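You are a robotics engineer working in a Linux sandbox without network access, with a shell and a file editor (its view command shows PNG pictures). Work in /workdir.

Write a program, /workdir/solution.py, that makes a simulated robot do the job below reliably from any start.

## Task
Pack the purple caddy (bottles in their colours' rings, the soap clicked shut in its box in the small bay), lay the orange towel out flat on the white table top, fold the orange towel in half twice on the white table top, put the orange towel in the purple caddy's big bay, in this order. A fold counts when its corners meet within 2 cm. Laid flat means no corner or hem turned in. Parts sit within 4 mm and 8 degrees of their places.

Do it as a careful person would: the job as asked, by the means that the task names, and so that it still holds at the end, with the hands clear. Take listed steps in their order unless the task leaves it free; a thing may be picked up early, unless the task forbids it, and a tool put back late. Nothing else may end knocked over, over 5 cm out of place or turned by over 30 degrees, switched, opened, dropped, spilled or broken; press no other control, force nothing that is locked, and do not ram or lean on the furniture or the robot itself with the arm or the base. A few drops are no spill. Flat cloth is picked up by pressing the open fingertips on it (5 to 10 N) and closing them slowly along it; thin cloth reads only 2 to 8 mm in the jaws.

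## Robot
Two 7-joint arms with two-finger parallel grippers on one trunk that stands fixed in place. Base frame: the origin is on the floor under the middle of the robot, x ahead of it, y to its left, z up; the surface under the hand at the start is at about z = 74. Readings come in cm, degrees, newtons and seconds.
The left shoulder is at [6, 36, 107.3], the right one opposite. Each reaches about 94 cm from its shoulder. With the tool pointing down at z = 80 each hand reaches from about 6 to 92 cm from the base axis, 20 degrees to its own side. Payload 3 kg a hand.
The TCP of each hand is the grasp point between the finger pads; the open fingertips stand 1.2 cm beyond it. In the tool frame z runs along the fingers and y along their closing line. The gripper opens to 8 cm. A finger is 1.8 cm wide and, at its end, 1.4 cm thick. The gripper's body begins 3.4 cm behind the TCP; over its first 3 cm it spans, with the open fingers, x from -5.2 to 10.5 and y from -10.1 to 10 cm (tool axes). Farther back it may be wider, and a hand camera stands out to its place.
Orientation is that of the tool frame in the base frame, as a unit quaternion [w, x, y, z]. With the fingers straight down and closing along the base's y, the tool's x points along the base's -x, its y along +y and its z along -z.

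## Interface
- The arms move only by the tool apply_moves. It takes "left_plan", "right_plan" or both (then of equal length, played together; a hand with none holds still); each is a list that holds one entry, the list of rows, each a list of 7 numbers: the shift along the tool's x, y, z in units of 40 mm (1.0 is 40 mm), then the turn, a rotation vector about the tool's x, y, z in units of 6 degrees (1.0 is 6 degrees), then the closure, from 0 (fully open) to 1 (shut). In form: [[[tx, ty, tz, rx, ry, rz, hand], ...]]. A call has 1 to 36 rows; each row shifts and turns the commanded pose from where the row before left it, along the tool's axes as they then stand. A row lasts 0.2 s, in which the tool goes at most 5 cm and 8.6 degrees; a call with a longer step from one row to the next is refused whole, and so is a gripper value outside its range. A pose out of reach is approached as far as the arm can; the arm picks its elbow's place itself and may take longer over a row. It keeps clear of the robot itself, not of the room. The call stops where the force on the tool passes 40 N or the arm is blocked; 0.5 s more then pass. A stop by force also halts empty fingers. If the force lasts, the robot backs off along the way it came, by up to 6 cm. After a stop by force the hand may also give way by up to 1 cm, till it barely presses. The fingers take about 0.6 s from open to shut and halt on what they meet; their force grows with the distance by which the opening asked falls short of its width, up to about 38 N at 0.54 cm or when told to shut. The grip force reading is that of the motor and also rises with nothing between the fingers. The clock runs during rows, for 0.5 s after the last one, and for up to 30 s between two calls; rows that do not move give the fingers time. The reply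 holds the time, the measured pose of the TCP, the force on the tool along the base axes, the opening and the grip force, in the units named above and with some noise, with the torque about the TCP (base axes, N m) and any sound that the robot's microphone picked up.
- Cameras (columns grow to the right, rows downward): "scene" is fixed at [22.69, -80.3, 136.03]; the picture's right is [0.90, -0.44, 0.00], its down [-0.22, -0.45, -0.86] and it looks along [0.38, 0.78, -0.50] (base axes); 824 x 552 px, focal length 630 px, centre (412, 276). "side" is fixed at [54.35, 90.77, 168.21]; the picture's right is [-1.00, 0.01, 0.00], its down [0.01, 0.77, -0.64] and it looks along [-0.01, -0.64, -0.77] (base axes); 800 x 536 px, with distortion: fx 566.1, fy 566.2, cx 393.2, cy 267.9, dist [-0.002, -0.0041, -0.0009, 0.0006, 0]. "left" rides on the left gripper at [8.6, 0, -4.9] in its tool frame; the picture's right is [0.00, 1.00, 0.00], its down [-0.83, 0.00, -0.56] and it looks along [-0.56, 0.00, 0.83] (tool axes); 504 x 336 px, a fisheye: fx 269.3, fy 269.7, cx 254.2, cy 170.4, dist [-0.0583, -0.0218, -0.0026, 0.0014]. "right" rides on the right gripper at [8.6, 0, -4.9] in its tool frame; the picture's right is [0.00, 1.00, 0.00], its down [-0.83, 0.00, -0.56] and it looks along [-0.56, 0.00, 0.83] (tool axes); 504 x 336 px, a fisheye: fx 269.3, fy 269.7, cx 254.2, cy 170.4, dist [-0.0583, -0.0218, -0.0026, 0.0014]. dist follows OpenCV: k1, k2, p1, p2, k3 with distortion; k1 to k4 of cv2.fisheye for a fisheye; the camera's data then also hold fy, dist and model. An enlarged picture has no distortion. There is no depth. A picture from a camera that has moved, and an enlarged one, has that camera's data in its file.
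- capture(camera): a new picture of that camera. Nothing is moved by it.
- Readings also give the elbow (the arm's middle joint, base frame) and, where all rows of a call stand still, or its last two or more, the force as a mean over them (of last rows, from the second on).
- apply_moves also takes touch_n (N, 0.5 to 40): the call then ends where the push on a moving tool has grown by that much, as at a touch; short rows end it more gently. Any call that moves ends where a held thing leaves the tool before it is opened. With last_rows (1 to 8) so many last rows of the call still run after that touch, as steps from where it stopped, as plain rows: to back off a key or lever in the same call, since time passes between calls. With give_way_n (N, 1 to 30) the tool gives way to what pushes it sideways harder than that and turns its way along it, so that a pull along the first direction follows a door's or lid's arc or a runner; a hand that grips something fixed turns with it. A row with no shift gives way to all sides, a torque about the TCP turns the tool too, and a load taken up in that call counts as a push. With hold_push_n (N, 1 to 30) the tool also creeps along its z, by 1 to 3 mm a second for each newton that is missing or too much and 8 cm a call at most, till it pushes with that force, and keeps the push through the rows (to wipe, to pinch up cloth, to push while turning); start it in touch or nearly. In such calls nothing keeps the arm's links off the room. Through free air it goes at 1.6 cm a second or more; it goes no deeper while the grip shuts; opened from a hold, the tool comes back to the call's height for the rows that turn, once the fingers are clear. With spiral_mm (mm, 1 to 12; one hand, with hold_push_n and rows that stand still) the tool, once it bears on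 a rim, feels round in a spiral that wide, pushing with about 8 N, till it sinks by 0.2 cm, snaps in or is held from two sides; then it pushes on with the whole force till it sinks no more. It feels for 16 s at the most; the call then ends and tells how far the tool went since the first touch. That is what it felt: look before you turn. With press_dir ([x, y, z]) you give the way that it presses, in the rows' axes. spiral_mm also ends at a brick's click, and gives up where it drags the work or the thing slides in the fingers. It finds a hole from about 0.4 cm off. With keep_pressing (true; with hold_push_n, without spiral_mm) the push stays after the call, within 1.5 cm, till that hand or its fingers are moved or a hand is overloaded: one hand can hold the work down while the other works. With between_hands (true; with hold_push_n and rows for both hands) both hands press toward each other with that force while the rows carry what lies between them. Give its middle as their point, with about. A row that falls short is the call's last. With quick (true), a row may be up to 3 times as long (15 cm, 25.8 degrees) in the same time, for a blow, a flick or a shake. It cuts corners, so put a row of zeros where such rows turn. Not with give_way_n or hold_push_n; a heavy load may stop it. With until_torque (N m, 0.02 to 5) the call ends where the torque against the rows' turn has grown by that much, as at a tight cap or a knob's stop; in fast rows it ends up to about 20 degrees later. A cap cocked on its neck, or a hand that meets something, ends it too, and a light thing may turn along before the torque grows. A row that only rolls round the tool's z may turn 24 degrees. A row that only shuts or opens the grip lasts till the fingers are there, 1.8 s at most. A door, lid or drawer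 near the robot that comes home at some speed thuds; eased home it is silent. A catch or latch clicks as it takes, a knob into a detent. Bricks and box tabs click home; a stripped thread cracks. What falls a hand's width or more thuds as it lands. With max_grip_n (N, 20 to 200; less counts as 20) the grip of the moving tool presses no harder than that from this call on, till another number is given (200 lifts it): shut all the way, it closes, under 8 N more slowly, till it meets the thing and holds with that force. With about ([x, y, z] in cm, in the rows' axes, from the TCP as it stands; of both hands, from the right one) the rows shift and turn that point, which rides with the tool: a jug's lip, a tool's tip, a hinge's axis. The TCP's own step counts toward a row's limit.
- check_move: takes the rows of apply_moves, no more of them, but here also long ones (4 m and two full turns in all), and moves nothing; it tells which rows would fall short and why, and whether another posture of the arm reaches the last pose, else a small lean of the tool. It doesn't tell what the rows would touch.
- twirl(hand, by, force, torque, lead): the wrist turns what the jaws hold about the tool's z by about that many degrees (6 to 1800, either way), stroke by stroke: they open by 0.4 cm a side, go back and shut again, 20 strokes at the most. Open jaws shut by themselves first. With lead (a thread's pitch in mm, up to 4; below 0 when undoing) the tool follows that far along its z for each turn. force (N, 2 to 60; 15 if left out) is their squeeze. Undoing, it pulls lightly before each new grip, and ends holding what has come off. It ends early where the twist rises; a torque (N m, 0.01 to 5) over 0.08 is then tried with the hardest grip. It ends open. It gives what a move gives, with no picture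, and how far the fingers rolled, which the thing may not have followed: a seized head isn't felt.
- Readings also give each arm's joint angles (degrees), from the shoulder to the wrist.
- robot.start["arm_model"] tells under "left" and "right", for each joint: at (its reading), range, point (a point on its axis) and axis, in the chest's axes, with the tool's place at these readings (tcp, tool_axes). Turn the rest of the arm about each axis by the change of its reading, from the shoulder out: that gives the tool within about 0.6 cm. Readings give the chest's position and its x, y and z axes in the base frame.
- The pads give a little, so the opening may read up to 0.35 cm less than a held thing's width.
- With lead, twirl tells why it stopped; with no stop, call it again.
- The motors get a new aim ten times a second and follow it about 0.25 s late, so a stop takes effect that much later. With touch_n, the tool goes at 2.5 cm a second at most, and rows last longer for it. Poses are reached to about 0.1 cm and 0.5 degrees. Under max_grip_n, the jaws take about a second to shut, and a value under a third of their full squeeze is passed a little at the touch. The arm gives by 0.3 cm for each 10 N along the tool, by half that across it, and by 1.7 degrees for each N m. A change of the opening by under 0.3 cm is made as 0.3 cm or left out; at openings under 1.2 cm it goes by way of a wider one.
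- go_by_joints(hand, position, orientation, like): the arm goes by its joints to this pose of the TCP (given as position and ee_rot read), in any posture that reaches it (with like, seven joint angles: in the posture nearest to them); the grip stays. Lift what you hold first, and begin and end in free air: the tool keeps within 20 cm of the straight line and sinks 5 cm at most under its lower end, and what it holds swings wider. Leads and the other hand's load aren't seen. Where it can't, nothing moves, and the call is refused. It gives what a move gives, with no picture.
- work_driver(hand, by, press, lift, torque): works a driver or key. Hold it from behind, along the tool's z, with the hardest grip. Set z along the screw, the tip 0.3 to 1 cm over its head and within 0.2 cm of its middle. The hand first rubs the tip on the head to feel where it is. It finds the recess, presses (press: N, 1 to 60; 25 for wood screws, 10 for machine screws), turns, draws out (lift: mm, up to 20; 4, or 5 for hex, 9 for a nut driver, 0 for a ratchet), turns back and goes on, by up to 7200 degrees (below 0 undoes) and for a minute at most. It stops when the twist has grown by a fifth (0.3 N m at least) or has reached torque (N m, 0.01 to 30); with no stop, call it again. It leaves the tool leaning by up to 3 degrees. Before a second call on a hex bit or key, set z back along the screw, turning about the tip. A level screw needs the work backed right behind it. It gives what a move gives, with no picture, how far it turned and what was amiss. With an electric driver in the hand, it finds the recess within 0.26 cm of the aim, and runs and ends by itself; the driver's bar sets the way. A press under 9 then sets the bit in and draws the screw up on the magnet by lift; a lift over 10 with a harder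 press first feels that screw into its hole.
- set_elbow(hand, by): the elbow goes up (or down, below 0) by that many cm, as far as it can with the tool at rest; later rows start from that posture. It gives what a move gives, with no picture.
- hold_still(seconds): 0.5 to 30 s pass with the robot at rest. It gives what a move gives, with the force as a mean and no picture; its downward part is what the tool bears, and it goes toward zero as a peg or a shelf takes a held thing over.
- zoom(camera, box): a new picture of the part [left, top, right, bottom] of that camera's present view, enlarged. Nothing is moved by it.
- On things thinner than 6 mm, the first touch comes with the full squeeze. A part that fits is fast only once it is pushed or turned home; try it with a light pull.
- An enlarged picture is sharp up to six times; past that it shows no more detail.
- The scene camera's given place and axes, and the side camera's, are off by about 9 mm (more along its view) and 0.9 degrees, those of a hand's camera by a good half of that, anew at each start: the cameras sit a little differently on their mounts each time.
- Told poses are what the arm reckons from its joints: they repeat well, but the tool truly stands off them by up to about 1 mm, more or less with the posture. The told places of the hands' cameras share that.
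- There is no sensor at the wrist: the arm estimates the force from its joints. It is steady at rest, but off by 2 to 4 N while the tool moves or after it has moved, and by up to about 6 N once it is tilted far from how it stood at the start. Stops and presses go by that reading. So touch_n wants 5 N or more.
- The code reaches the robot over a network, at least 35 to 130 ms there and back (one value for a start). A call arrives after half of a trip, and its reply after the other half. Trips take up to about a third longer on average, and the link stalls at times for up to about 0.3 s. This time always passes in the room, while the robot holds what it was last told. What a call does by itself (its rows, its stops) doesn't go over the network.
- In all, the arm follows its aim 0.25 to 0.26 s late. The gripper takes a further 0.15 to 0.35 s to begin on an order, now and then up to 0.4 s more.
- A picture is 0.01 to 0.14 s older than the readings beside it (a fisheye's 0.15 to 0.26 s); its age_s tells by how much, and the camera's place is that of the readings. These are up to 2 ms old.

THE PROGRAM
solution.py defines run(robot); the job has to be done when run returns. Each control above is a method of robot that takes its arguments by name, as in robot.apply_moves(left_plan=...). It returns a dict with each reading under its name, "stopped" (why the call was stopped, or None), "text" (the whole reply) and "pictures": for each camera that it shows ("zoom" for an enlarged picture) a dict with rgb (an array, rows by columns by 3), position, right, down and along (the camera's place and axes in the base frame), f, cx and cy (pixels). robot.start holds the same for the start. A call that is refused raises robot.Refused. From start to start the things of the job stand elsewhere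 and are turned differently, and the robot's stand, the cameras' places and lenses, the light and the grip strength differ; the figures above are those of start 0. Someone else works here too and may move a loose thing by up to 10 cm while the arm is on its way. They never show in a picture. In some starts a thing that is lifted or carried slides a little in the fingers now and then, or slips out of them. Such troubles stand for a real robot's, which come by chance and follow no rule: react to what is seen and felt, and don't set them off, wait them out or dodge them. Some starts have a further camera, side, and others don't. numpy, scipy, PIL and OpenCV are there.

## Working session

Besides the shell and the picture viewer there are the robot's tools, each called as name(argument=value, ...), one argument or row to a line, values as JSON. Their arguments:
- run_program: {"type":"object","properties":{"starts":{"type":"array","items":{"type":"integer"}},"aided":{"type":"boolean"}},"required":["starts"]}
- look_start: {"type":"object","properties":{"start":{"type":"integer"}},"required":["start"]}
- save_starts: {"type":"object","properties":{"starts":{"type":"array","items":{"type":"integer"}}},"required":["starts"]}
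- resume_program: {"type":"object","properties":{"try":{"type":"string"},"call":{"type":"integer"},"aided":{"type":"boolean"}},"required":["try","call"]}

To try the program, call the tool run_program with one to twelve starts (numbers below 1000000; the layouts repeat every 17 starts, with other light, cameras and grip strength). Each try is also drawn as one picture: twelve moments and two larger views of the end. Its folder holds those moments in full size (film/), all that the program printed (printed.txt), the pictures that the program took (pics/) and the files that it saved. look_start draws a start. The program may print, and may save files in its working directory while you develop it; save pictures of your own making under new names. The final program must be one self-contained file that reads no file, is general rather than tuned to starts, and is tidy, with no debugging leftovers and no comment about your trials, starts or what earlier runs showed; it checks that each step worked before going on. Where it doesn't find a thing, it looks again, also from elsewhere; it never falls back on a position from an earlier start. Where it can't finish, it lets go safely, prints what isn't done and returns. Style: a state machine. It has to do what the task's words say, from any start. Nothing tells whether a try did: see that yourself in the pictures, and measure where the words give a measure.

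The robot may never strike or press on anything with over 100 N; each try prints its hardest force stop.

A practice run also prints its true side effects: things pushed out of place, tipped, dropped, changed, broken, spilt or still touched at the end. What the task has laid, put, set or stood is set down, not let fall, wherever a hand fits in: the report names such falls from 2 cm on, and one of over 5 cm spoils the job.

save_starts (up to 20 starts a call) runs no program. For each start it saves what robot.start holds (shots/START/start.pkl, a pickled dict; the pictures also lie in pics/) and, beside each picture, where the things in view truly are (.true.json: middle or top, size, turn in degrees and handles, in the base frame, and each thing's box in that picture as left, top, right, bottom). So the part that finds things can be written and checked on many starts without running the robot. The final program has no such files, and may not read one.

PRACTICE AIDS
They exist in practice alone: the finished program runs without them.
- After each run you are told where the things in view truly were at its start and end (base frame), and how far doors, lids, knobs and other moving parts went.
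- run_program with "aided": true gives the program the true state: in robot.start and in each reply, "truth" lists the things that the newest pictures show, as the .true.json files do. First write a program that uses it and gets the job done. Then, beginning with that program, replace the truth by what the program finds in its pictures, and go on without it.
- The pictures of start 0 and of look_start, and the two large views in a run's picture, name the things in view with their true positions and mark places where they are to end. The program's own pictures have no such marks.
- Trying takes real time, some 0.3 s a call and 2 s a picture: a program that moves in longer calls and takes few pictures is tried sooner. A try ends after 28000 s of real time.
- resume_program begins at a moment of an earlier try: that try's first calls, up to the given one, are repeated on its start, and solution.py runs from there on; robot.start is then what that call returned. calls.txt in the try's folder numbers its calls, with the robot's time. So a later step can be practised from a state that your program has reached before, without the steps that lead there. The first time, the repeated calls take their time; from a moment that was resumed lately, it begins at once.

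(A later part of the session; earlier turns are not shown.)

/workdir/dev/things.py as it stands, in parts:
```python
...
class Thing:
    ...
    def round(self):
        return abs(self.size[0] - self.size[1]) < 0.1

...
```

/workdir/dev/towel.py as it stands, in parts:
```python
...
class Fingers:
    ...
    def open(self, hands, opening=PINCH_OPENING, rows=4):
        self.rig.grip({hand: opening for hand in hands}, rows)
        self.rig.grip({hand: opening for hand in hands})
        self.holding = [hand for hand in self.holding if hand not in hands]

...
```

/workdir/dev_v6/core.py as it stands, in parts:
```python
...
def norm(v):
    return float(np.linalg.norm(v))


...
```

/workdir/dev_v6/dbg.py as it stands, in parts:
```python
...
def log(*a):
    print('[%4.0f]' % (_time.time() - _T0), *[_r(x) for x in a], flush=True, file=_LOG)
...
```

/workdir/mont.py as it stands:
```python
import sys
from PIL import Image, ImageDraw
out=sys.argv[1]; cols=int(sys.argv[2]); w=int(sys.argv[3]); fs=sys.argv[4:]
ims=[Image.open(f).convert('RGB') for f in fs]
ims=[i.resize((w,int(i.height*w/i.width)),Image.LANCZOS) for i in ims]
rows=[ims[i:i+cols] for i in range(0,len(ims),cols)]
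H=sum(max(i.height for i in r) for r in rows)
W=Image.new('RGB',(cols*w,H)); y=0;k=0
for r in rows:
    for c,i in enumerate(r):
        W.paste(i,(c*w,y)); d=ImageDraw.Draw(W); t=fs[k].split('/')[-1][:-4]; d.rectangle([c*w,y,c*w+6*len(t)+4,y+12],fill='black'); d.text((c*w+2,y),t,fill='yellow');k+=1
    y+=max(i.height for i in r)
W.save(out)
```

run_program(
  starts=[107,111,112,117,118,119,120,121,122,123,125,126],
  aided=true,
)

```text
start 107: the program ran to its end; ended at 1186 s after 601 calls; force stops 1, the hardest at 40 N; side effects: none; picture: runs/127_start107/film.png
truly, at the start (base frame, cm): soap box middle [69.3, 21.7, 75.8], turned 90.0 degrees; soap bar middle [61.0, 14.1, 75.7], turned -91.0 degrees; shampoo bottle middle [41.7, 6.3, 79.5], turned -10.0 degrees; rinse bottle middle [38.8, 29.8, 79.5], turned -16.0 degrees; soap box lid middle [51.7, 22.7, 75.3], turned 36.0 degrees; orange towel middle [60.8, -7.5, 76.6], its own corners [[51.1, 0.4, 75.5], [61.6, -6.0, 74.3], [72.3, -17.5, 74.3], [54.9, -2.4, 78.8]], 21% lying open; white table top top [68.5, -7.5, 74.0], turned -90.0 degrees; purple caddy's big bay top [61.4, -40.0, 74.5], turned -90.0 degrees; bath caddy middle [58.0, -40.0, 76.9], turned -90.0 degrees; floor fan vanes middle [68.8, 61.9, 99.0], turned to 0.0 degrees (shut 0.0, open 180.0)
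truly, at the end (base frame, cm): soap box middle [41.4, -34.3, 76.3], turned 90.0 degrees; soap bar middle [41.6, -34.4, 77.4], turned -90.0 degrees; shampoo bottle middle [41.6, -42.0, 80.0], turned -60.0 degrees; rinse bottle middle [41.6, -48.3, 80.0], turned -143.0 degrees; soap box lid middle [41.4, -34.3, 78.9], turned 90.0 degrees; orange towel middle [49.6, -1.7, 75.4], its own corners [[46.3, -12.1, 75.8], [45.9, -10.1, 75.6], [43.3, -10.0, 76.2], [42.5, -13.8, 74.3]], 27% lying open; white table top top [68.5, -7.5, 74.0], turned -90.0 degrees; purple caddy's big bay top [61.4, -40.0, 74.5], turned -90.0 degrees; floor fan vanes middle [68.8, 61.9, 99.0], turned to 0.0 degrees (shut 0.0, open 180.0)
truly, parts that move: floor fan vanes turns from 0 (shut) to 180 (open) degrees: 0 at the start, 0 to 0 on the way, 0 at the end
SPREAD: the right hand has no hold of the towel
Not done: putting it in the big bay.

start 111: the program ran to its end; ended at 1138 s after 578 calls; force stops 1, the hardest at 40 N; side effects: none; picture: runs/127_start111/film.png
truly, at the start (base frame, cm): soap box middle [54.0, 41.7, 75.8], turned 8.0 degrees; soap bar middle [71.9, 38.0, 75.7], turned -63.0 degrees; shampoo bottle middle [62.9, 40.0, 79.5], turned -51.0 degrees; rinse bottle middle [42.8, 39.5, 79.5], turned 130.0 degrees; soap box lid middle [52.5, 32.3, 75.3], turned -173.0 degrees; orange towel middle [63.8, 10.4, 76.4], its own corners [[56.8, 21.2, 75.2], [64.8, 10.8, 74.3], [73.7, -1.3, 74.3], [59.1, 17.3, 78.7]], 24% lying open; white table top top [68.5, 7.5, 74.0], turned -90.0 degrees; purple caddy's big bay top [61.4, -25.0, 74.5], turned -90.0 degrees; bath caddy middle [58.0, -25.0, 76.9], turned -90.0 degrees; floor fan vanes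 middle [68.8, 76.8, 99.0], turned to 0.0 degrees (shut 0.0, open 180.0)
truly, at the end (base frame, cm): soap box middle [42.0, -18.7, 76.3], turned -90.0 degrees; soap bar middle [41.9, -18.6, 77.4], turned -90.0 degrees; shampoo bottle middle [41.9, -26.7, 80.0], turned -109.0 degrees; rinse bottle middle [41.9, -32.8, 80.0], turned 61.0 degrees; soap box lid middle [42.0, -18.7, 79.0], turned 90.0 degrees; orange towel middle [49.0, 13.6, 75.6], its own corners [[44.8, 0.8, 75.0], [43.6, 3.0, 75.7], [46.1, 16.9, 74.8], [43.5, 0.5, 74.6]], 26% lying open; white table top top [68.5, 7.5, 74.0], turned -90.0 degrees; purple caddy's big bay top [61.6, -24.9, 74.5], turned -90.0 degrees; floor fan vanes middle [68.8, 76.8, 99.0], turned to 0.0 degrees (shut 0.0, open 180.0)
truly, parts that move: floor fan vanes turns from 0 (shut) to 180 (open) degrees: 0 at the start, 0 to 0 on the way, 0 at the end
SPREAD: the left hand did not get to [ 38.8  36.9 110. ]: stopped in row 8 (right hand): the held thing left the tool; the commanded pose is now the measured one
Not done: putting it in the big bay.

start 112: the program ran to its end; ended at 1000 s after 485 calls; force stops 0; side effects: none; picture: runs/127_start112/film.png
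truly, at the start (base frame, cm): soap box middle [36.3, 16.4, 75.8], turned 89.0 degrees; soap bar middle [48.9, 10.4, 75.7], turned -120.0 degrees; shampoo bottle middle [27.7, 19.6, 79.5], turned 165.0 degrees; rinse bottle middle [61.0, 9.2, 79.5], turned -73.0 degrees; soap box lid middle [33.1, 4.7, 75.3], turned -167.0 degrees; orange towel middle [50.8, -20.5, 76.6], its own corners [[43.9, -11.4, 74.8], [51.8, -19.5, 74.3], [60.9, -31.7, 74.3], [45.8, -13.0, 78.8]], 22% lying open; white table top top [58.5, -17.5, 74.0], turned -90.0 degrees; purple caddy's big bay top [51.4, -50.0, 74.5], turned -90.0 degrees; bath caddy middle [48.0, -50.0, 76.9], turned -90.0 degrees
truly, at the end (base frame, cm): soap box middle [31.5, -43.9, 76.3], turned -90.0 degrees; soap bar middle [31.8, -44.0, 77.4], turned 90.0 degrees; shampoo bottle middle [31.3, -51.8, 80.0], turned 157.0 degrees; rinse bottle middle [31.3, -57.9, 80.0], turned -159.0 degrees; soap box lid middle [31.4, -43.9, 79.0], turned 90.0 degrees; orange towel middle [48.9, -8.7, 75.6], its own corners [[43.3, -19.9, 75.7], [43.0, -20.4, 75.1], [43.0, -20.6, 74.3], [42.8, -2.5, 76.3]], 25% lying open; white table top top [58.5, -17.5, 74.0], turned -90.0 degrees; purple caddy's big bay top [51.3, -49.9, 74.5], turned -90.0 degrees; floor fan vanes middle [58.8, 51.8, 99.0], turned to 0.0 degrees (shut 0.0, open 180.0)
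truly, parts that move: floor fan vanes turns from 0 (shut) to 180 (open) degrees: 0 at the start, 0 to 0 on the way, 0 at the end
PUT_LID_ON: the lid does not go down on the box
SPREAD: the right hand has no hold of the towel
Not done: putting it in the big bay.

start 117: the program ran to its end; ended at 1239 s after 617 calls; force stops 0; side effects: bc towel is still touched; picture: runs/127_start117/film.png
truly, at the start (base frame, cm): soap box middle [51.2, 28.7, 75.8], turned -12.0 degrees; soap bar middle [67.0, 23.4, 75.7], turned 162.0 degrees; shampoo bottle middle [27.6, 28.4, 79.5], turned 68.0 degrees; rinse bottle middle [29.6, 18.4, 79.5], turned -133.0 degrees; soap box lid middle [57.6, 16.2, 75.3], turned -97.0 degrees; orange towel middle [46.7, -7.2, 76.3], its own corners [[46.5, 5.0, 75.7], [47.6, -6.4, 74.3], [49.7, -22.5, 75.0], [46.2, 2.1, 77.8]], 25% lying open; white table top top [58.5, -7.5, 74.0], turned -90.0 degrees; purple caddy's big bay top [51.4, -40.0, 74.5], turned -90.0 degrees; floor fan vanes middle [58.8, 61.9, 99.0], turned to 0.0 degrees (shut 0.0, open 180.0); bath caddy middle [48.0, -40.0, 76.9], turned -90.0 degrees
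truly, at the end (base frame, cm): soap box middle [31.7, -33.9, 76.3], turned 90.0 degrees; soap bar middle [31.7, -34.4, 77.4], turned -90.0 degrees; shampoo bottle middle [31.7, -41.9, 80.0], turned 83.0 degrees; rinse bottle middle [31.4, -48.1, 80.0], turned -167.0 degrees; soap box lid middle [31.7, -33.9, 78.9], turned 90.0 degrees; orange towel middle [48.4, -1.6, 75.2], its own corners [[44.4, -12.0, 75.8], [44.8, -10.3, 76.2], [40.3, -12.8, 74.6], [44.1, -14.1, 74.8]], 29% lying open; white table top top [58.5, -7.5, 74.0], turned -90.0 degrees; purple caddy's big bay top [51.3, -40.0, 74.5], turned -90.0 degrees; bath caddy middle [47.9, -40.0, 76.9], turned -90.0 degrees; floor fan vanes middle [58.8, 61.9, 99.0], turned to 0.0 degrees (shut 0.0, open 180.0)
truly, parts that move: floor fan vanes turns from 0 (shut) to 180 (open) degrees: 0 at the start, 0 to 0 on the way, 0 at the end
PACK_BOTTLE: the right hand did not get to [ 29.3 -44.   92. ]: stopped in row 4 (right hand): the held thing left the tool; the commanded pose is now the measured one
PACK_BOTTLE: the right hand did not get to [ 29.3 -44.   92. ]: stopped in row 10 (right hand): the held thing left the tool; the commanded pose is now the measured one
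Not done: putting it in the big bay.

start 118: the program ran to its end; ended at 1466 s after 711 calls; force stops 0; side effects: none; picture: runs/127_start118/film.png
truly, at the start (base frame, cm): soap box middle [52.9, 22.0, 75.8], turned 5.0 degrees; soap bar middle [67.2, 22.0, 75.7], turned 78.0 degrees; shampoo bottle middle [33.8, 31.6, 79.5], turned 27.0 degrees; rinse bottle middle [70.8, 32.1, 79.5], turned 55.0 degrees; soap box lid middle [41.2, 21.2, 75.3], turned -60.0 degrees; orange towel middle [47.7, -5.3, 76.5], its own corners [[39.4, 3.6, 75.8], [48.6, -4.2, 74.3], [58.6, -15.8, 74.3], [42.7, 1.5, 79.5]], 22% lying open; white table top top [63.5, -2.5, 74.0], turned -90.0 degrees; purple caddy's big bay top [56.4, -35.0, 74.5], turned -90.0 degrees; bath caddy middle [53.0, -35.0, 76.9], turned -90.0 degrees; floor fan vanes middle [63.8, 66.9, 99.0], turned to 0.0 degrees (shut 0.0, open 180.0)
truly, at the end (base frame, cm): soap box middle [36.6, -29.0, 76.3], turned 90.0 degrees; soap bar middle [36.6, -29.2, 77.4], turned -90.0 degrees; shampoo bottle middle [36.6, -37.0, 80.0], turned 7.0 degrees; rinse bottle middle [36.4, -43.1, 80.0], turned -38.0 degrees; soap box lid middle [36.6, -29.0, 78.9], turned 90.0 degrees; orange towel middle [49.1, 5.1, 75.5], its own corners [[42.6, 6.9, 75.0], [42.5, -6.2, 74.3], [43.6, -6.1, 74.9], [43.6, -5.0, 75.5]], 25% lying open; white table top top [63.5, -2.5, 74.0], turned -90.0 degrees; purple caddy's big bay top [56.4, -35.0, 74.5], turned -90.0 degrees; floor fan vanes middle [63.8, 66.9, 99.0], turned to 0.0 degrees (shut 0.0, open 180.0)
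truly, parts that move: floor fan vanes turns from 0 (shut) to 180 (open) degrees: 0 at the start, 0 to 0 on the way, 0 at the end
Not done: putting it in the big bay.

start 119: the program ran to its end; ended at 873 s after 445 calls; force stops 0; side effects: none; picture: runs/127_start119/film.png
truly, at the start (base frame, cm): soap box middle [48.9, 44.8, 75.8], turned 101.0 degrees; soap bar middle [59.1, 49.7, 75.7], turned 12.0 degrees; shampoo bottle middle [39.5, 53.9, 79.5], turned -143.0 degrees; rinse bottle middle [40.3, 32.2, 79.5], turned 154.0 degrees; soap box lid middle [60.2, 36.6, 75.3], turned 179.0 degrees; orange towel middle [62.9, 10.8, 76.5], its own corners [[58.4, 23.5, 75.6], [63.6, 11.7, 74.3], [70.8, -1.9, 74.3], [59.1, 18.1, 79.2]], 24% lying open; white table top top [68.5, 12.5, 74.0], turned -90.0 degrees; purple caddy's big bay top [61.4, -20.0, 74.5], turned -90.0 degrees; bath caddy middle [58.0, -20.0, 76.9], turned -90.0 degrees
truly, at the end (base frame, cm): soap box middle [41.8, -13.9, 76.3], turned 90.0 degrees; soap bar middle [41.8, -13.6, 77.4], turned -90.0 degrees; shampoo bottle middle [41.8, -21.8, 80.0], turned 23.0 degrees; rinse bottle middle [41.7, -27.9, 80.0], turned 94.0 degrees; soap box lid middle [41.8, -13.9, 79.0], turned 90.0 degrees; orange towel middle [49.0, 18.5, 75.6], its own corners [[43.2, 6.4, 74.8], [43.8, 6.7, 75.8], [45.4, 23.7, 74.9], [44.0, 6.1, 74.5]], 25% lying open; white table top top [68.5, 12.5, 74.0], turned -90.0 degrees; purple caddy's big bay top [61.5, -19.9, 74.5], turned -90.0 degrees; floor fan vanes middle [68.8, 81.8, 99.0], turned to 0.0 degrees (shut 0.0, open 180.0)
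truly, parts that move: floor fan vanes turns from 0 (shut) to 180 (open) degrees: 0 at the start, 0 to 0 on the way, 0 at the end
PACK_BOTTLE: the left hand did not get to [ 40.3 -32.5  89.4]: stopped in row 4 (left hand): the held thing left the tool; the commanded pose is now the measured one
Not done: putting it in the big bay.

start 120: the program ran to its end; ended at 943 s after 461 calls; force stops 0; side effects: none; picture: runs/127_start120/film.png
truly, at the start (base frame, cm): soap box middle [63.3, 25.2, 75.8], turned 122.0 degrees; soap bar middle [78.9, 27.1, 75.7], turned 25.0 degrees; shampoo bottle middle [42.2, 25.0, 79.5], turned 119.0 degrees; rinse bottle middle [53.8, 26.6, 79.5], turned -72.0 degrees; soap box lid middle [44.3, 13.5, 75.3], turned 47.0 degrees; orange towel middle [59.1, -8.5, 76.2], its own corners [[54.5, 3.9, 74.4], [60.7, -8.2, 74.3], [68.2, -21.5, 74.4], [54.5, -0.7, 77.3]], 26% lying open; white table top top [68.5, -7.5, 74.0], turned -90.0 degrees; purple caddy's big bay top [61.4, -40.0, 74.5], turned -90.0 degrees; bath caddy middle [58.0, -40.0, 76.9], turned -90.0 degrees; floor fan vanes middle [68.8, 61.8, 99.0], turned to 0.0 degrees (shut 0.0, open 180.0)
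truly, at the end (base frame, cm): soap box middle [41.4, -33.6, 76.3], turned 90.0 degrees; soap bar middle [41.3, -33.6, 77.4], turned -89.0 degrees; shampoo bottle middle [41.6, -41.9, 80.0], turned 56.0 degrees; rinse bottle middle [41.5, -48.1, 80.0], turned -115.0 degrees; soap box lid middle [41.4, -33.6, 78.9], turned 90.0 degrees; orange towel middle [48.7, -7.3, 75.6], its own corners [[45.6, -19.6, 76.4], [45.4, -19.5, 77.5], [43.0, -15.0, 74.3], [44.9, -17.5, 74.3]], 26% lying open; white table top top [68.5, -7.5, 74.0], turned -90.0 degrees; purple caddy's big bay top [61.4, -40.0, 74.5], turned -90.0 degrees; floor fan vanes middle [68.8, 61.8, 99.0], turned to 0.0 degrees (shut 0.0, open 180.0)
truly, parts that move: floor fan vanes turns from 0 (shut) to 180 (open) degrees: 0 at the start, 0 to 0 on the way, 0 at the end
Not done: putting it in the big bay.

start 121: the program ran to its end; ended at 1317 s after 682 calls; force stops 0; side effects: none; picture: runs/127_start121/film.png
truly, at the start (base frame, cm): soap box middle [51.4, 34.9, 75.8], turned -12.0 degrees; soap bar middle [73.1, 25.6, 75.7], turned -133.0 degrees; shampoo bottle middle [43.6, 25.5, 79.5], turned 110.0 degrees; rinse bottle middle [31.4, 27.0, 79.5], turned 14.0 degrees; soap box lid middle [62.9, 23.7, 75.3], turned -96.0 degrees; orange towel middle [56.9, 0.7, 76.5], its own corners [[52.0, 12.7, 74.8], [57.7, 1.5, 74.3], [64.4, -11.9, 74.3], [52.9, 8.1, 78.4]], 23% lying open; white table top top [63.5, -2.5, 74.0], turned -90.0 degrees; purple caddy's big bay top [56.4, -35.0, 74.5], turned -90.0 degrees; bath caddy middle [53.0, -35.0, 76.9], turned -90.0 degrees; floor fan vanes middle [63.8, 66.8, 99.0], turned to 0.0 degrees (shut 0.0, open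 180.0)
truly, at the end (base frame, cm): soap box middle [36.5, -28.9, 76.3], turned -90.0 degrees; soap bar middle [36.5, -28.6, 77.4], turned -89.0 degrees; shampoo bottle middle [36.6, -36.8, 80.0], turned 25.0 degrees; rinse bottle middle [36.5, -43.2, 80.0], turned -22.0 degrees; soap box lid middle [36.5, -28.9, 78.9], turned -90.0 degrees; orange towel middle [48.2, 3.3, 75.3], its own corners [[44.8, -7.0, 76.3], [44.7, -6.4, 77.1], [40.6, -9.5, 74.3], [42.3, -7.3, 74.9]], 29% lying open; white table top top [63.5, -2.5, 74.0], turned -90.0 degrees; purple caddy's big bay top [56.4, -35.0, 74.5], turned -90.0 degrees; floor fan vanes middle [63.8, 66.8, 99.0], turned to 0.0 degrees (shut 0.0, open 180.0)
truly, parts that move: floor fan vanes turns from 0 (shut) to 180 (open) degrees: 0 at the start, 0 to 0 on the way, 0 at the end
PACK_BOTTLE: the right hand did not get to [ 41.4 -37.1  89.4]: stopped in row 4 (right hand): the held thing left the tool; the commanded pose is now the measured one
PACK_BOTTLE: the right hand did not get to [ 41.4 -37.1  89.4]: stopped in row 29 (right hand): the held thing left the tool; the commanded pose is now the measured one
Not done: putting it in the big bay.

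start 122: the program ran to its end; ended at 1031 s after 514 calls; force stops 0; side effects: none; picture: runs/127_start122/film.png
truly, at the start (base frame, cm): soap box middle [73.4, 23.1, 75.8], turned -35.0 degrees; soap bar middle [58.6, 8.7, 75.7], turned -72.0 degrees; shampoo bottle middle [54.7, 26.7, 79.5], turned -95.0 degrees; rinse bottle middle [56.0, 16.6, 79.5], turned 175.0 degrees; soap box lid middle [85.7, 10.8, 75.3], turned 31.0 degrees; orange towel middle [78.3, -13.0, 76.5], its own corners [[72.3, -1.7, 76.2], [79.3, -12.3, 74.3], [87.0, -24.9, 74.3], [73.7, -5.2, 78.3]], 23% lying open; white table top top [83.5, -12.5, 74.0], turned -90.0 degrees; purple caddy's big bay top [76.4, -45.0, 74.5], turned -90.0 degrees; bath caddy middle [73.0, -45.0, 76.9], turned -90.0 degrees; floor fan vanes middle [83.8, 56.9, 99.0], turned to 0.0 degrees (shut 0.0, open 180.0)
truly, at the end (base frame, cm): soap box middle [56.5, -38.8, 76.3], turned 90.0 degrees; soap bar middle [56.6, -39.0, 77.4], turned 90.0 degrees; shampoo bottle middle [56.5, -46.7, 80.0], turned -157.0 degrees; rinse bottle middle [56.5, -53.1, 80.0], turned 121.0 degrees; soap box lid middle [56.5, -38.8, 78.9], turned -90.0 degrees; orange towel middle [60.8, -5.4, 75.5], its own corners [[56.4, -17.4, 75.6], [56.1, -16.5, 76.4], [50.9, 0.2, 75.0], [57.6, -18.9, 74.3]], 25% lying open; white table top top [83.5, -12.5, 74.0], turned -90.0 degrees; purple caddy's big bay top [76.4, -45.0, 74.5], turned -90.0 degrees
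truly, parts that move: floor fan vanes turns from 0 (shut) to 180 (open) degrees: 0 at the start, 0 to 0 on the way, 0 at the end
PUT_LID_ON: the left hand did not get to [57.2  1.5 80. ]: stopped in row 23 (left hand): the held thing left the tool; the commanded pose is now the measured one
REVIEW_TABLE: the jaws read 0.0 cm, not 2.9, round the lid
Not done: putting it in the big bay.

start 123: the program ran to its end; ended at 1028 s after 498 calls; force stops 0; side effects: none; picture: runs/127_start123/film.png
truly, at the start (base frame, cm): soap box middle [52.9, 30.5, 75.8], turned -3.0 degrees; soap bar middle [49.6, 18.1, 75.7], turned 48.0 degrees; shampoo bottle middle [42.7, 28.8, 79.5], turned -7.0 degrees; rinse bottle middle [40.2, 13.9, 79.5], turned -143.0 degrees; soap box lid middle [69.7, 23.2, 75.3], turned 7.0 degrees; orange towel middle [60.4, -3.1, 76.7], its own corners [[58.3, 9.2, 74.8], [62.1, -1.6, 74.3], [66.6, -15.4, 74.4], [55.4, -2.2, 74.3]], 22% lying open; white table top top [68.5, -7.5, 74.0], turned -90.0 degrees; purple caddy's big bay top [61.4, -40.0, 74.5], turned -90.0 degrees; bath caddy middle [58.0, -40.0, 76.9], turned -90.0 degrees; floor fan vanes middle [68.8, 61.9, 99.0], turned to 0.0 degrees (shut 0.0, open 180.0)
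truly, at the end (base frame, cm): soap box middle [41.3, -33.8, 76.3], turned -90.0 degrees; soap bar middle [41.4, -33.8, 77.4], turned 90.0 degrees; shampoo bottle middle [41.5, -41.9, 80.0], turned -62.0 degrees; rinse bottle middle [41.5, -48.2, 80.0], turned 152.0 degrees; soap box lid middle [41.3, -33.8, 78.9], turned -90.0 degrees; orange towel middle [47.2, -1.4, 75.1], its own corners [[42.9, -9.9, 76.4], [43.7, -12.4, 75.7], [44.0, -15.1, 74.3], [38.6, -13.2, 74.4]], 31% lying open; white table top top [68.5, -7.5, 74.0], turned -90.0 degrees; purple caddy's big bay top [61.4, -40.0, 74.5], turned -90.0 degrees; floor fan vanes middle [68.8, 61.9, 99.0], turned to 0.0 degrees (shut 0.0, open 180.0)
truly, parts that move: floor fan vanes turns from 0 (shut) to 180 (open) degrees: 0 at the start, 0 to 0 on the way, 0 at the end
Not done: putting it in the big bay.

start 125: the program ran to its end; ended at 1238 s after 604 calls; force stops 0; side effects: none; picture: runs/127_start125/film.png
truly, at the start (base frame, cm): soap box middle [67.6, 23.7, 75.8], turned -76.0 degrees; soap bar middle [82.2, 33.5, 75.7], turned -1.0 degrees; shampoo bottle middle [75.3, 25.9, 79.5], turned 147.0 degrees; rinse bottle middle [52.7, 39.6, 79.5], turned -130.0 degrees; soap box lid middle [58.0, 23.7, 75.3], turned -180.0 degrees; orange towel middle [62.5, 0.9, 76.4], its own corners [[56.3, 12.2, 75.8], [63.2, 1.4, 74.3], [71.8, -10.8, 74.4], [57.4, 8.7, 78.6]], 24% lying open; white table top top [78.5, 2.5, 74.0], turned -90.0 degrees; purple caddy's big bay top [71.4, -30.0, 74.5], turned -90.0 degrees; bath caddy middle [68.0, -30.0, 76.9], turned -90.0 degrees
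truly, at the end (base frame, cm): soap box middle [51.6, -23.4, 76.3], turned -90.0 degrees; soap bar middle [51.6, -23.4, 77.4], turned -90.0 degrees; shampoo bottle middle [51.7, -31.7, 80.0], turned 131.0 degrees; rinse bottle middle [51.6, -38.0, 80.0], turned 149.0 degrees; soap box lid middle [51.6, -23.4, 79.0], turned 90.0 degrees; orange towel middle [55.4, 10.4, 75.6], its own corners [[49.8, -1.9, 74.4], [48.7, 13.7, 75.1], [48.9, -0.2, 75.4], [48.8, -0.7, 74.8]], 26% lying open; white table top top [78.5, 2.5, 74.0], turned -90.0 degrees; purple caddy's big bay top [71.4, -30.0, 74.5], turned -90.0 degrees
truly, parts that move: floor fan vanes turns from 0 (shut) to 180 (open) degrees: 0 at the start, 0 to 0 on the way, 0 at the end
SPREAD: the left hand has no hold of the towel
Not done: putting it in the big bay.

start 126: the program ran to its end; ended at 859 s after 417 calls; force stops 0; side effects: none; picture: runs/127_start126/film.png
truly, at the start (base frame, cm): soap box middle [57.4, 41.7, 75.8], turned 176.0 degrees; soap bar middle [45.6, 30.6, 75.7], turned 112.0 degrees; shampoo bottle middle [78.8, 31.9, 79.5], turned 22.0 degrees; rinse bottle middle [48.1, 41.6, 79.5], turned -152.0 degrees; soap box lid middle [66.5, 29.2, 75.3], turned -180.0 degrees; orange towel middle [64.8, 7.5, 76.5], its own corners [[63.0, 19.5, 75.7], [66.1, 8.2, 74.4], [68.5, -7.4, 74.4], [56.9, 11.0, 74.9]], 23% lying open; white table top top [73.5, 7.5, 74.0], turned -90.0 degrees; purple caddy's big bay top [66.4, -25.0, 74.5], turned -90.0 degrees; bath caddy middle [63.0, -25.0, 76.9], turned -90.0 degrees
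truly, at the end (base frame, cm): soap box middle [46.9, -18.6, 76.3], turned 90.0 degrees; soap bar middle [46.9, -18.5, 77.4], turned 90.0 degrees; shampoo bottle middle [46.9, -26.7, 80.0], turned -41.0 degrees; rinse bottle middle [46.8, -32.9, 80.0], turned 157.0 degrees; soap box lid middle [46.9, -18.6, 78.9], turned 90.0 degrees; orange towel middle [50.2, 16.5, 75.5], its own corners [[44.3, 4.9, 74.8], [44.2, 4.9, 75.4], [41.4, 21.1, 74.3], [44.6, 4.4, 74.3]], 26% lying open; white table top top [73.5, 7.5, 74.0], turned -90.0 degrees; purple caddy's big bay top [66.5, -24.9, 74.5], turned -90.0 degrees
truly, parts that move: floor fan vanes turns from 0 (shut) to 180 (open) degrees: 0 at the start, 0 to 0 on the way, 0 at the end
Not done: putting it in the big bay.
```

```bash
cd /workdir; cat > cyc.py <<'E'
import sys,glob,numpy as np
sp=lambda c:max(np.linalg.norm(a[:2]-b[:2]) for a in c for b in c)
R=[]
for d in sorted(glob.glob(f'runs/{sys.argv[1]}_start*')):
    k=0
    for l in open(d+'/log.txt'):
        if 'CYCLE FAILED' in l: print(d,l.strip()[:200])
        elif 'CYCLE' in l:
            c=eval(l[l.index('{'):]); c['d']=d[14:]; c['k']=k; k+=1; R.append(c)
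for c in sorted(R,key=lambda c:(c['V'],sp(np.array(c['before'])))):
    b,a,dn=(np.array(c[k]) for k in('before','after','down')); ax=np.array(c['axes'])
    bl=(b[:,:2]-b[0,:2])@ax.T; al=a[:,:2]-a[0,:2]
    print(c['V'],c['d'],c['k'],'w %.2f %.2f'%tuple(c['w']),'%.1f -> %.1f (%.1f)'%(sp(b),sp(a),sp(np.array(c['opened']))),'y',np.round(bl[1:,1],1).tolist(),'->',np.round(al[1:,1],1).tolist(),'x',np.round(bl[1:,0],1).tolist(),'->',np.round(al[1:,0],1).tolist(),'dz',np.round(dn[:,2],1).tolist())
E
python3 cyc.py 127; python3 f2.py 127 | head -14
```

```text
runs/127_start117 [1841] CYCLE FAILED the jaws read only 0.46 cm round the towel's end
(4.3, 4.0) 125 0 w 0.74 0.66 0.8 -> 15.6 (15.6) y [-0.1, 0.0, 0.7] -> [-15.6, -14.4, -13.9] x [-0.3, -0.7, -0.3] -> [1.1, 0.1, 0.2] dz [-1.9, 0.0, 1.1, 1.1]
(4.3, 4.0) 112 0 w 0.87 0.73 1.1 -> 18.1 (18.1) y [0.1, 0.3, 1.0] -> [-18.1, -17.9, -17.4] x [-0.3, -0.2, 0.4] -> [0.2, 0.2, 0.5] dz [-0.8, 0.4, 1.0, 0.9]
(4.3, 4.0) 126 0 w 0.94 0.76 1.5 -> 17.0 (17.0) y [-0.6, 0.2, 0.7] -> [-16.7, -16.2, -16.2] x [-0.9, -1.1, -1.3] -> [3.2, 2.9, 2.8] dz [-3.0, 0.1, 0.6, 1.3]
(4.3, 4.0) 121 1 w 0.96 0.76 1.7 -> 1.7 (1.7) y [0.7, 1.3, 1.7] -> [0.0, 1.1, 1.7] x [-0.1, -0.1, 0.1] -> [-0.2, -0.2, -0.1] dz [-2.8, 0.3, 0.3, 1.2]
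(4.3, 4.0) 118 1 w 1.06 0.73 2.3 -> 13.1 (13.1) y [0.7, 1.2, 2.1] -> [-13.1, -13.0, -11.9] x [-0.2, 0.1, 0.9] -> [-0.1, 1.0, 1.0] dz [-2.2, 0.3, 0.7, 0.9]
(4.3, 4.0) 121 6 w 1.20 1.04 2.4 -> 3.0 (3.0) y [0.0, -1.0, -1.2] -> [-0.5, -0.5, -0.3] x [0.4, 2.2, 1.9] -> [1.2, 3.0, 3.0] dz [-0.5, 1.7, 2.0, 2.8]
(5.2, 2.5) 111 0 w 1.43 1.19 1.1 -> 3.3 (2.7) y [-0.3, -0.2, 0.5] -> [-2.8, -2.4, -1.3] x [-0.7, -0.5, -0.0] -> [1.6, 2.2, 1.5] dz [-1.1, -0.4, 2.5, 2.6]
(5.2, 2.5) 117 0 w 1.01 0.90 1.3 -> 1.5 (1.6) y [-0.4, 0.2, 0.7] -> [-1.2, -0.3, 0.3] x [-0.7, -1.3, -0.3] -> [-0.2, -0.8, -0.2] dz [-1.4, -1.0, 2.3, 2.5]
(5.2, 2.5) 123 0 w 1.15 0.94 1.3 -> 2.1 (1.7) y [-0.1, 0.2, 1.1] -> [-1.0, -0.6, 0.3] x [0.1, -0.2, 0.7] -> [1.9, 1.5, 1.9] dz [-0.8, -0.6, 2.6, 2.2]
(5.2, 2.5) 121 2 w 1.12 0.96 1.7 -> 1.7 (1.7) y [0.0, 1.1, 1.7] -> [1.2, 1.5, 1.7] x [-0.2, -0.2, -0.0] -> [-0.5, 0.2, 0.3] dz [-1.4, -0.9, 1.7, 1.9]
(5.2, 2.5) 107 0 w 1.12 0.94 2.2 -> 1.8 (2.2) y [0.1, 0.3, 2.0] -> [-0.4, -0.4, 1.3] x [-1.0, -0.3, 0.0] -> [-0.7, 0.3, 0.0] dz [-1.2, -0.5, 2.3, 1.0]
(5.2, 2.5) 121 7 w 1.28 1.08 3.0 -> 4.7 (4.7) y [-1.3, -0.8, -1.1] -> [1.6, 1.0, 2.0] x [2.8, 1.0, 2.8] -> [4.2, 1.8, 4.3] dz [0.3, 2.4, 2.2, 3.0]
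(5.2, 4.0) 122 0 w 1.27 1.08 1.3 -> 2.6 (2.6) y [0.0, 0.4, 1.2] -> [-0.8, 0.6, 1.8] x [-0.3, -0.7, -0.6] -> [0.2, 0.0, -0.1] dz [-0.3, -0.2, 2.9, 2.7]
(5.2, 4.0) 117 1 w 0.99 0.87 1.5 -> 2.4 (2.4) y [-1.2, -0.2, 0.3] -> [-1.6, -0.2, 0.8] x [-0.3, -0.8, -0.2] -> [0.9, 0.4, 1.1] dz [-0.3, -0.7, 2.4, 2.7]
(5.2, 4.0) 120 0 w 1.31 1.08 1.6 -> 2.4 (2.8) y [-0.2, 0.7, 1.4] -> [2.2, -0.2, 0.3] x [-0.1, -0.2, -0.3] -> [0.2, 0.5, 0.1] dz [-1.1, -0.5, 2.3, 2.3]
(5.2, 4.0) 121 3 w 1.12 1.00 1.7 -> 1.3 (1.3) y [1.3, 1.5, 1.6] -> [-0.1, -0.6, -0.6] x [-0.3, 0.4, 0.6] -> [0.1, 1.2, 1.2] dz [0.3, 1.0, 2.1, 2.2]
(5.2, 4.0) 107 1 w 1.33 1.17 1.8 -> 4.5 (5.6) y [-0.4, -0.4, 1.3] -> [2.8, 2.5, 1.9] x [-0.7, 0.3, 0.1] -> [0.7, 3.7, 3.8] dz [0.6, 1.2, 3.6, 1.8]
(5.2, 4.0) 123 1 w 1.01 0.92 2.1 -> 2.2 (2.3) y [-1.3, -0.8, 0.0] -> [-0.1, 0.4, 1.6] x [1.7, 1.4, 1.9] -> [1.0, 1.0, 1.5] dz [-0.4, 0.0, 2.2, 2.6]
(5.2, 4.0) 111 1 w 1.30 0.92 3.3 -> 2.7 (2.7) y [-3.0, -2.7, -1.5] -> [-2.3, -1.4, 0.4] x [1.2, 1.9, 1.3] -> [1.5, 2.0, 1.7] dz [-1.6, -1.6, 1.4, 1.8]
(5.2, 4.0) 121 8 w 1.28 1.16 4.7 -> 5.1 (5.1) y [0.5, 0.4, 0.8] -> [2.2, 2.5, 3.1] x [2.0, 4.4, 4.6] -> [1.7, 4.2, 4.1] dz [0.7, 2.4, 2.5, 2.7]
(6.2, 2.5) 121 4 w 1.44 1.24 1.3 -> 2.6 (2.0) y [-0.1, -0.7, -0.7] -> [-0.5, -1.2, -1.2] x [0.1, 1.2, 1.2] -> [1.3, 2.3, 1.9] dz [0.8, 2.1, 2.9, 3.3]
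(6.2, 2.5) 123 2 w 1.52 1.22 2.2 -> 4.1 (4.1) y [-0.2, 0.3, 1.5] -> [-1.1, 0.8, 2.8] x [1.0, 1.0, 1.6] -> [3.9, 4.0, 3.0] dz [-1.4, -0.3, 2.8, 2.5]
(6.2, 2.5) 117 2 w 1.12 1.06 2.4 -> 2.9 (2.9) y [-1.7, -0.2, 0.7] -> [-1.6, 0.6, 1.3] x [0.8, 0.4, 1.2] -> [2.2, 1.9, 2.5] dz [-0.2, -0.9, 2.0, 2.0]
(6.2, 2.5) 120 1 w 1.27 1.20 2.4 -> 3.1 (2.4) y [2.2, -0.3, 0.3] -> [2.5, -0.6, -0.6] x [0.5, 0.5, 0.1] -> [0.4, 0.9, 0.6] dz [0.3, -0.2, 3.0, 3.3]
(6.2, 2.5) 122 1 w 1.40 0.99 2.6 -> 20.2 (20.2) y [-0.8, 0.6, 1.8] -> [-19.1, -17.6, -16.7] x [0.1, 0.1, 0.1] -> [6.7, 5.5, 5.2] dz [-2.2, -0.8, 1.8, 1.7]
(6.2, 2.5) 111 2 w 1.27 1.19 2.7 -> 2.7 (2.7) y [-2.4, -1.5, 0.3] -> [-1.0, -0.4, 1.7] x [1.4, 1.9, 1.7] -> [1.2, 2.1, 1.2] dz [-0.6, -1.1, 2.8, 1.7]
(6.2, 2.5) 107 2 w 1.14 1.01 4.5 -> 5.0 (5.0) y [2.7, 2.2, 1.6] -> [3.8, 3.7, 1.7] x [1.0, 3.9, 4.0] -> [0.8, 3.4, 3.8] dz [-0.8, 0.2, 0.1, 2.2]
(6.2, 4.0) 121 0 w 1.60 1.40 1.2 -> 1.7 (1.7) y [-0.1, 0.2, 1.0] -> [0.7, 1.3, 1.7] x [-0.1, -0.4, -0.5] -> [-0.2, -0.3, -0.2] dz [-1.5, -0.1, 1.8, 2.6]
(6.2, 4.0) 119 0 w 0.87 0.84 1.5 -> 17.7 (17.7) y [-1.4, -0.8, -0.5] -> [-17.6, -17.3, -17.0] x [0.4, -0.6, 0.4] -> [-1.4, -2.2, -1.6] dz [-2.3, -0.6, 3.6, 3.2]
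(6.2, 4.0) 118 0 w 1.54 1.26 1.5 -> 2.3 (2.3) y [0.1, 0.7, 1.4] -> [0.7, 1.2, 2.2] x [-0.3, 0.0, 0.4] -> [-0.3, -0.1, 0.5] dz [-1.6, -0.3, 2.9, 3.2]
(6.2, 4.0) 121 5 w 1.68 1.44 2.6 -> 2.4 (2.1) y [-0.6, -1.4, -1.4] -> [0.1, -0.7, -0.9] x [1.2, 2.1, 1.7] -> [0.4, 2.3, 2.0] dz [-0.6, 2.5, 3.2, 3.7]
(6.2, 4.0) 111 3 w 1.00 0.92 2.7 -> 16.6 (16.6) y [-1.1, -0.6, 1.6] -> [-16.4, -16.1, -13.9] x [1.1, 2.1, 1.3] -> [-2.6, -1.3, -2.5] dz [-2.5, -0.6, 3.2, 2.0]
(6.2, 4.0) 117 3 w 1.26 1.11 2.9 -> 4.0 (4.0) y [1.9, 2.2, 2.8] -> [1.9, 2.5, 3.3] x [-1.9, 0.1, 0.8] -> [-2.9, 0.2, 0.9] dz [-0.4, 0.5, 1.8, 2.3]
(6.2, 4.0) 120 2 w 1.38 1.24 3.1 -> 5.3 (1.8) y [2.4, -0.7, -0.7] -> [-2.5, -4.6, -4.5] x [0.8, 0.8, 0.5] -> [1.9, 2.6, 2.4] dz [-1.0, 0.1, 3.0, 3.7]
(6.2, 4.0) 123 3 w 1.22 1.15 4.1 -> 5.7 (5.7) y [-1.5, 0.4, 2.5] -> [-1.9, 0.8, 3.3] x [3.8, 4.1, 3.3] -> [5.4, 5.1, 4.3] dz [1.6, 1.2, 2.2, 1.1]
fold 2: D from bottom, top corner; sight error; jaws; landing of (was top, was bottom); short; spread
127_start107 D 6.72 6.12  err 0.45 B w 0.83 0.81 lands 6.5 4.8 short 2.1 spread 2.2
127_start122 D 6.73 5.83  err 0.48 B w 0.96 0.93 lands 7.0 6.2 short 1.14 spread 1.3
127_start112 D 6.73 6.03  err 0.39 B w 1.74 0.87 lands 7.8 7.1 short 0.32 spread 1.1
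127_start121 D 6.74 6.04  err 0.35 B w 0.96 0.88 lands 7.2 6.4 short 0.88 spread 1.2
127_start118 D 6.83 5.93  err 0.57 - w 1.09 0.87 lands 6.3 5.6 short 1.69 spread 1.5
127_start117 D 6.92 6.02  err 0.44 B w 0.85 0.84 lands 6.8 6.3 short 1.07 spread 1.3
127_start120 D 6.93 5.93  err 0.66 B w 0.97 0.97 lands 6.9 6.2 short 0.91 spread 1.6
127_start111 D 6.94 6.04  err 0.47 B w 0.85 0.85 lands 7.2 6.5 short 0.92 spread 1.1
127_start125 D 6.95 6.15  err 0.30 - w 0.78 0.78 lands 7.2 6.5 short 0.92 spread 0.8
127_start123 D 7.12 6.32  err 0.56 B w 1.79 0.87 lands 7.3 6.4 short 0.46 spread 1.3
127_start126 D 7.25 6.05  err 0.42 B w 0.86 0.86 lands 6.4 5.9 short 1.3 spread 1.5
127_start119 D 7.46 5.46  err 0.51 B w 0.93 0.9  lands 7.3 7.0 short 0.81 spread 1.5
stow: D from each layer (bottom up); sight error of top; jaws; final spreadTraceback (most recent call last):
  File "/workdir/f2.py", line 31, in <module>
    s='%-12s D %s err %.2f %s w %-4s was %.1f'%(c['d'],np.round(face-b[k,1],1),b[k[3],1]-c['ends'][0][1],'B' if c['ends'][0][2] else '-',c['w'],sp(b))
                                                                                         ~~~~~~~~~^^^
IndexError: list index out of range
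```

```bash
cd /workdir; ls runs/125_start10/z*.png | tr '\n' ' '; python3 mont.py /tmp/m.png 4 450 runs/125_start10/z0[1-8].png; grep -n "force\|40 N" runs/127_start107/log.txt runs/127_start111/log.txt | grep -v "as much as was asked\|force on the tool changed" | cut -c1-260 | head
```

```text
runs/125_start10/z01.png runs/125_start10/z02.png runs/125_start10/z03.png runs/125_start10/z04.png runs/125_start10/z05.png runs/125_start10/z06.png runs/125_start10/z07.png runs/125_start10/z08.png 
```

View /tmp/m.png

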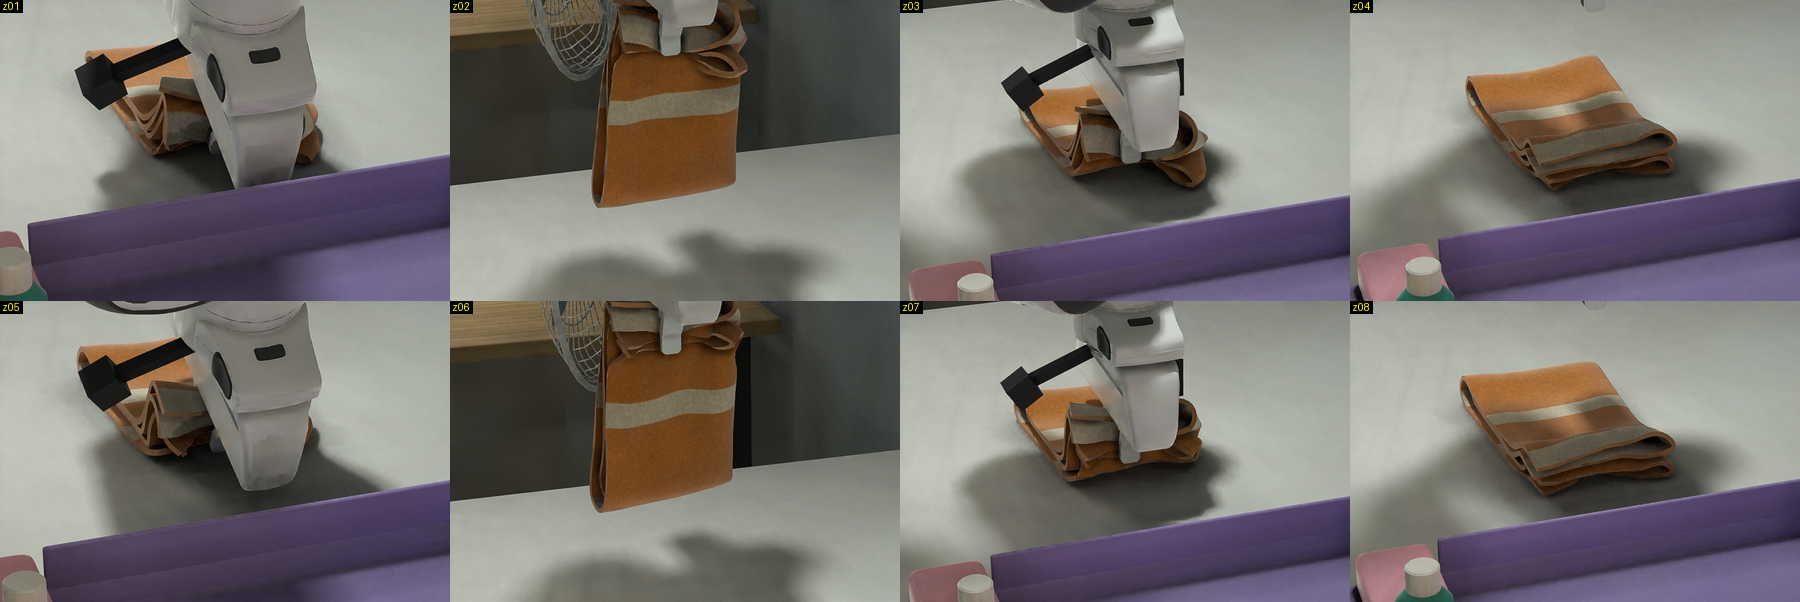

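```bash
cd /workdir; ls; cat build.sh; wc -l dev/*.py
```

```text
__pycache__
bay.py
build.sh
cy.sh
cyc.py
dev
dev_v1
dev_v2
dev_v3
dev_v4
dev_v5
dev_v6
f2.py
fails.sh
fq.py
lib.py
mont.py
pics
runs
shots
solution.py
sp.sh
st.py
start0
summ.py
sw.sh
tips.py
tl.sh
tm.py
tz.py
variants.json
#!/bin/bash
# usage: build.sh part...   (development build with logging)
cd /workdir; f=""; for p in "$@"; do f="$f dev/$p.py"; done
cat $f > solution.py && python3 -m py_compile solution.py && wc -l solution.py
    53 dev/base0.py
   149 dev/cloth.py
   294 dev/core.py
    51 dev/dbg.py
   173 dev/hands.py
   206 dev/job.py
   184 dev/packing.py
   146 dev/plan.py
   185 dev/survey.py
   275 dev/things.py
   575 dev/towel.py
   148 dev/view.py
   111 dev/view_old.py
   131 dev/world.py
    21 dev/x_brush.py
    68 dev/x_close.py
   100 dev/x_cloth.py
    37 dev/x_cycle.py
    25 dev/x_fold.py
    48 dev/x_fold2.py
    31 dev/x_fold_hem.py
    25 dev/x_fold_mid.py
    45 dev/x_iron.py
    30 dev/x_lay.py
    78 dev/x_level.py
    60 dev/x_pack.py
     8 dev/x_quick.py
    46 dev/x_run.py
    29 dev/x_run2.py
    11 dev/x_run3.py
    28 dev/x_run4.py
    11 dev/x_run5.py
    62 dev/x_scoop.py
    28 dev/x_setup.py
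    21 dev/x_slide.py
    41 dev/x_stow.py
    24 dev/x_stow2.py
    51 dev/x_stub.py
  3609 total
```

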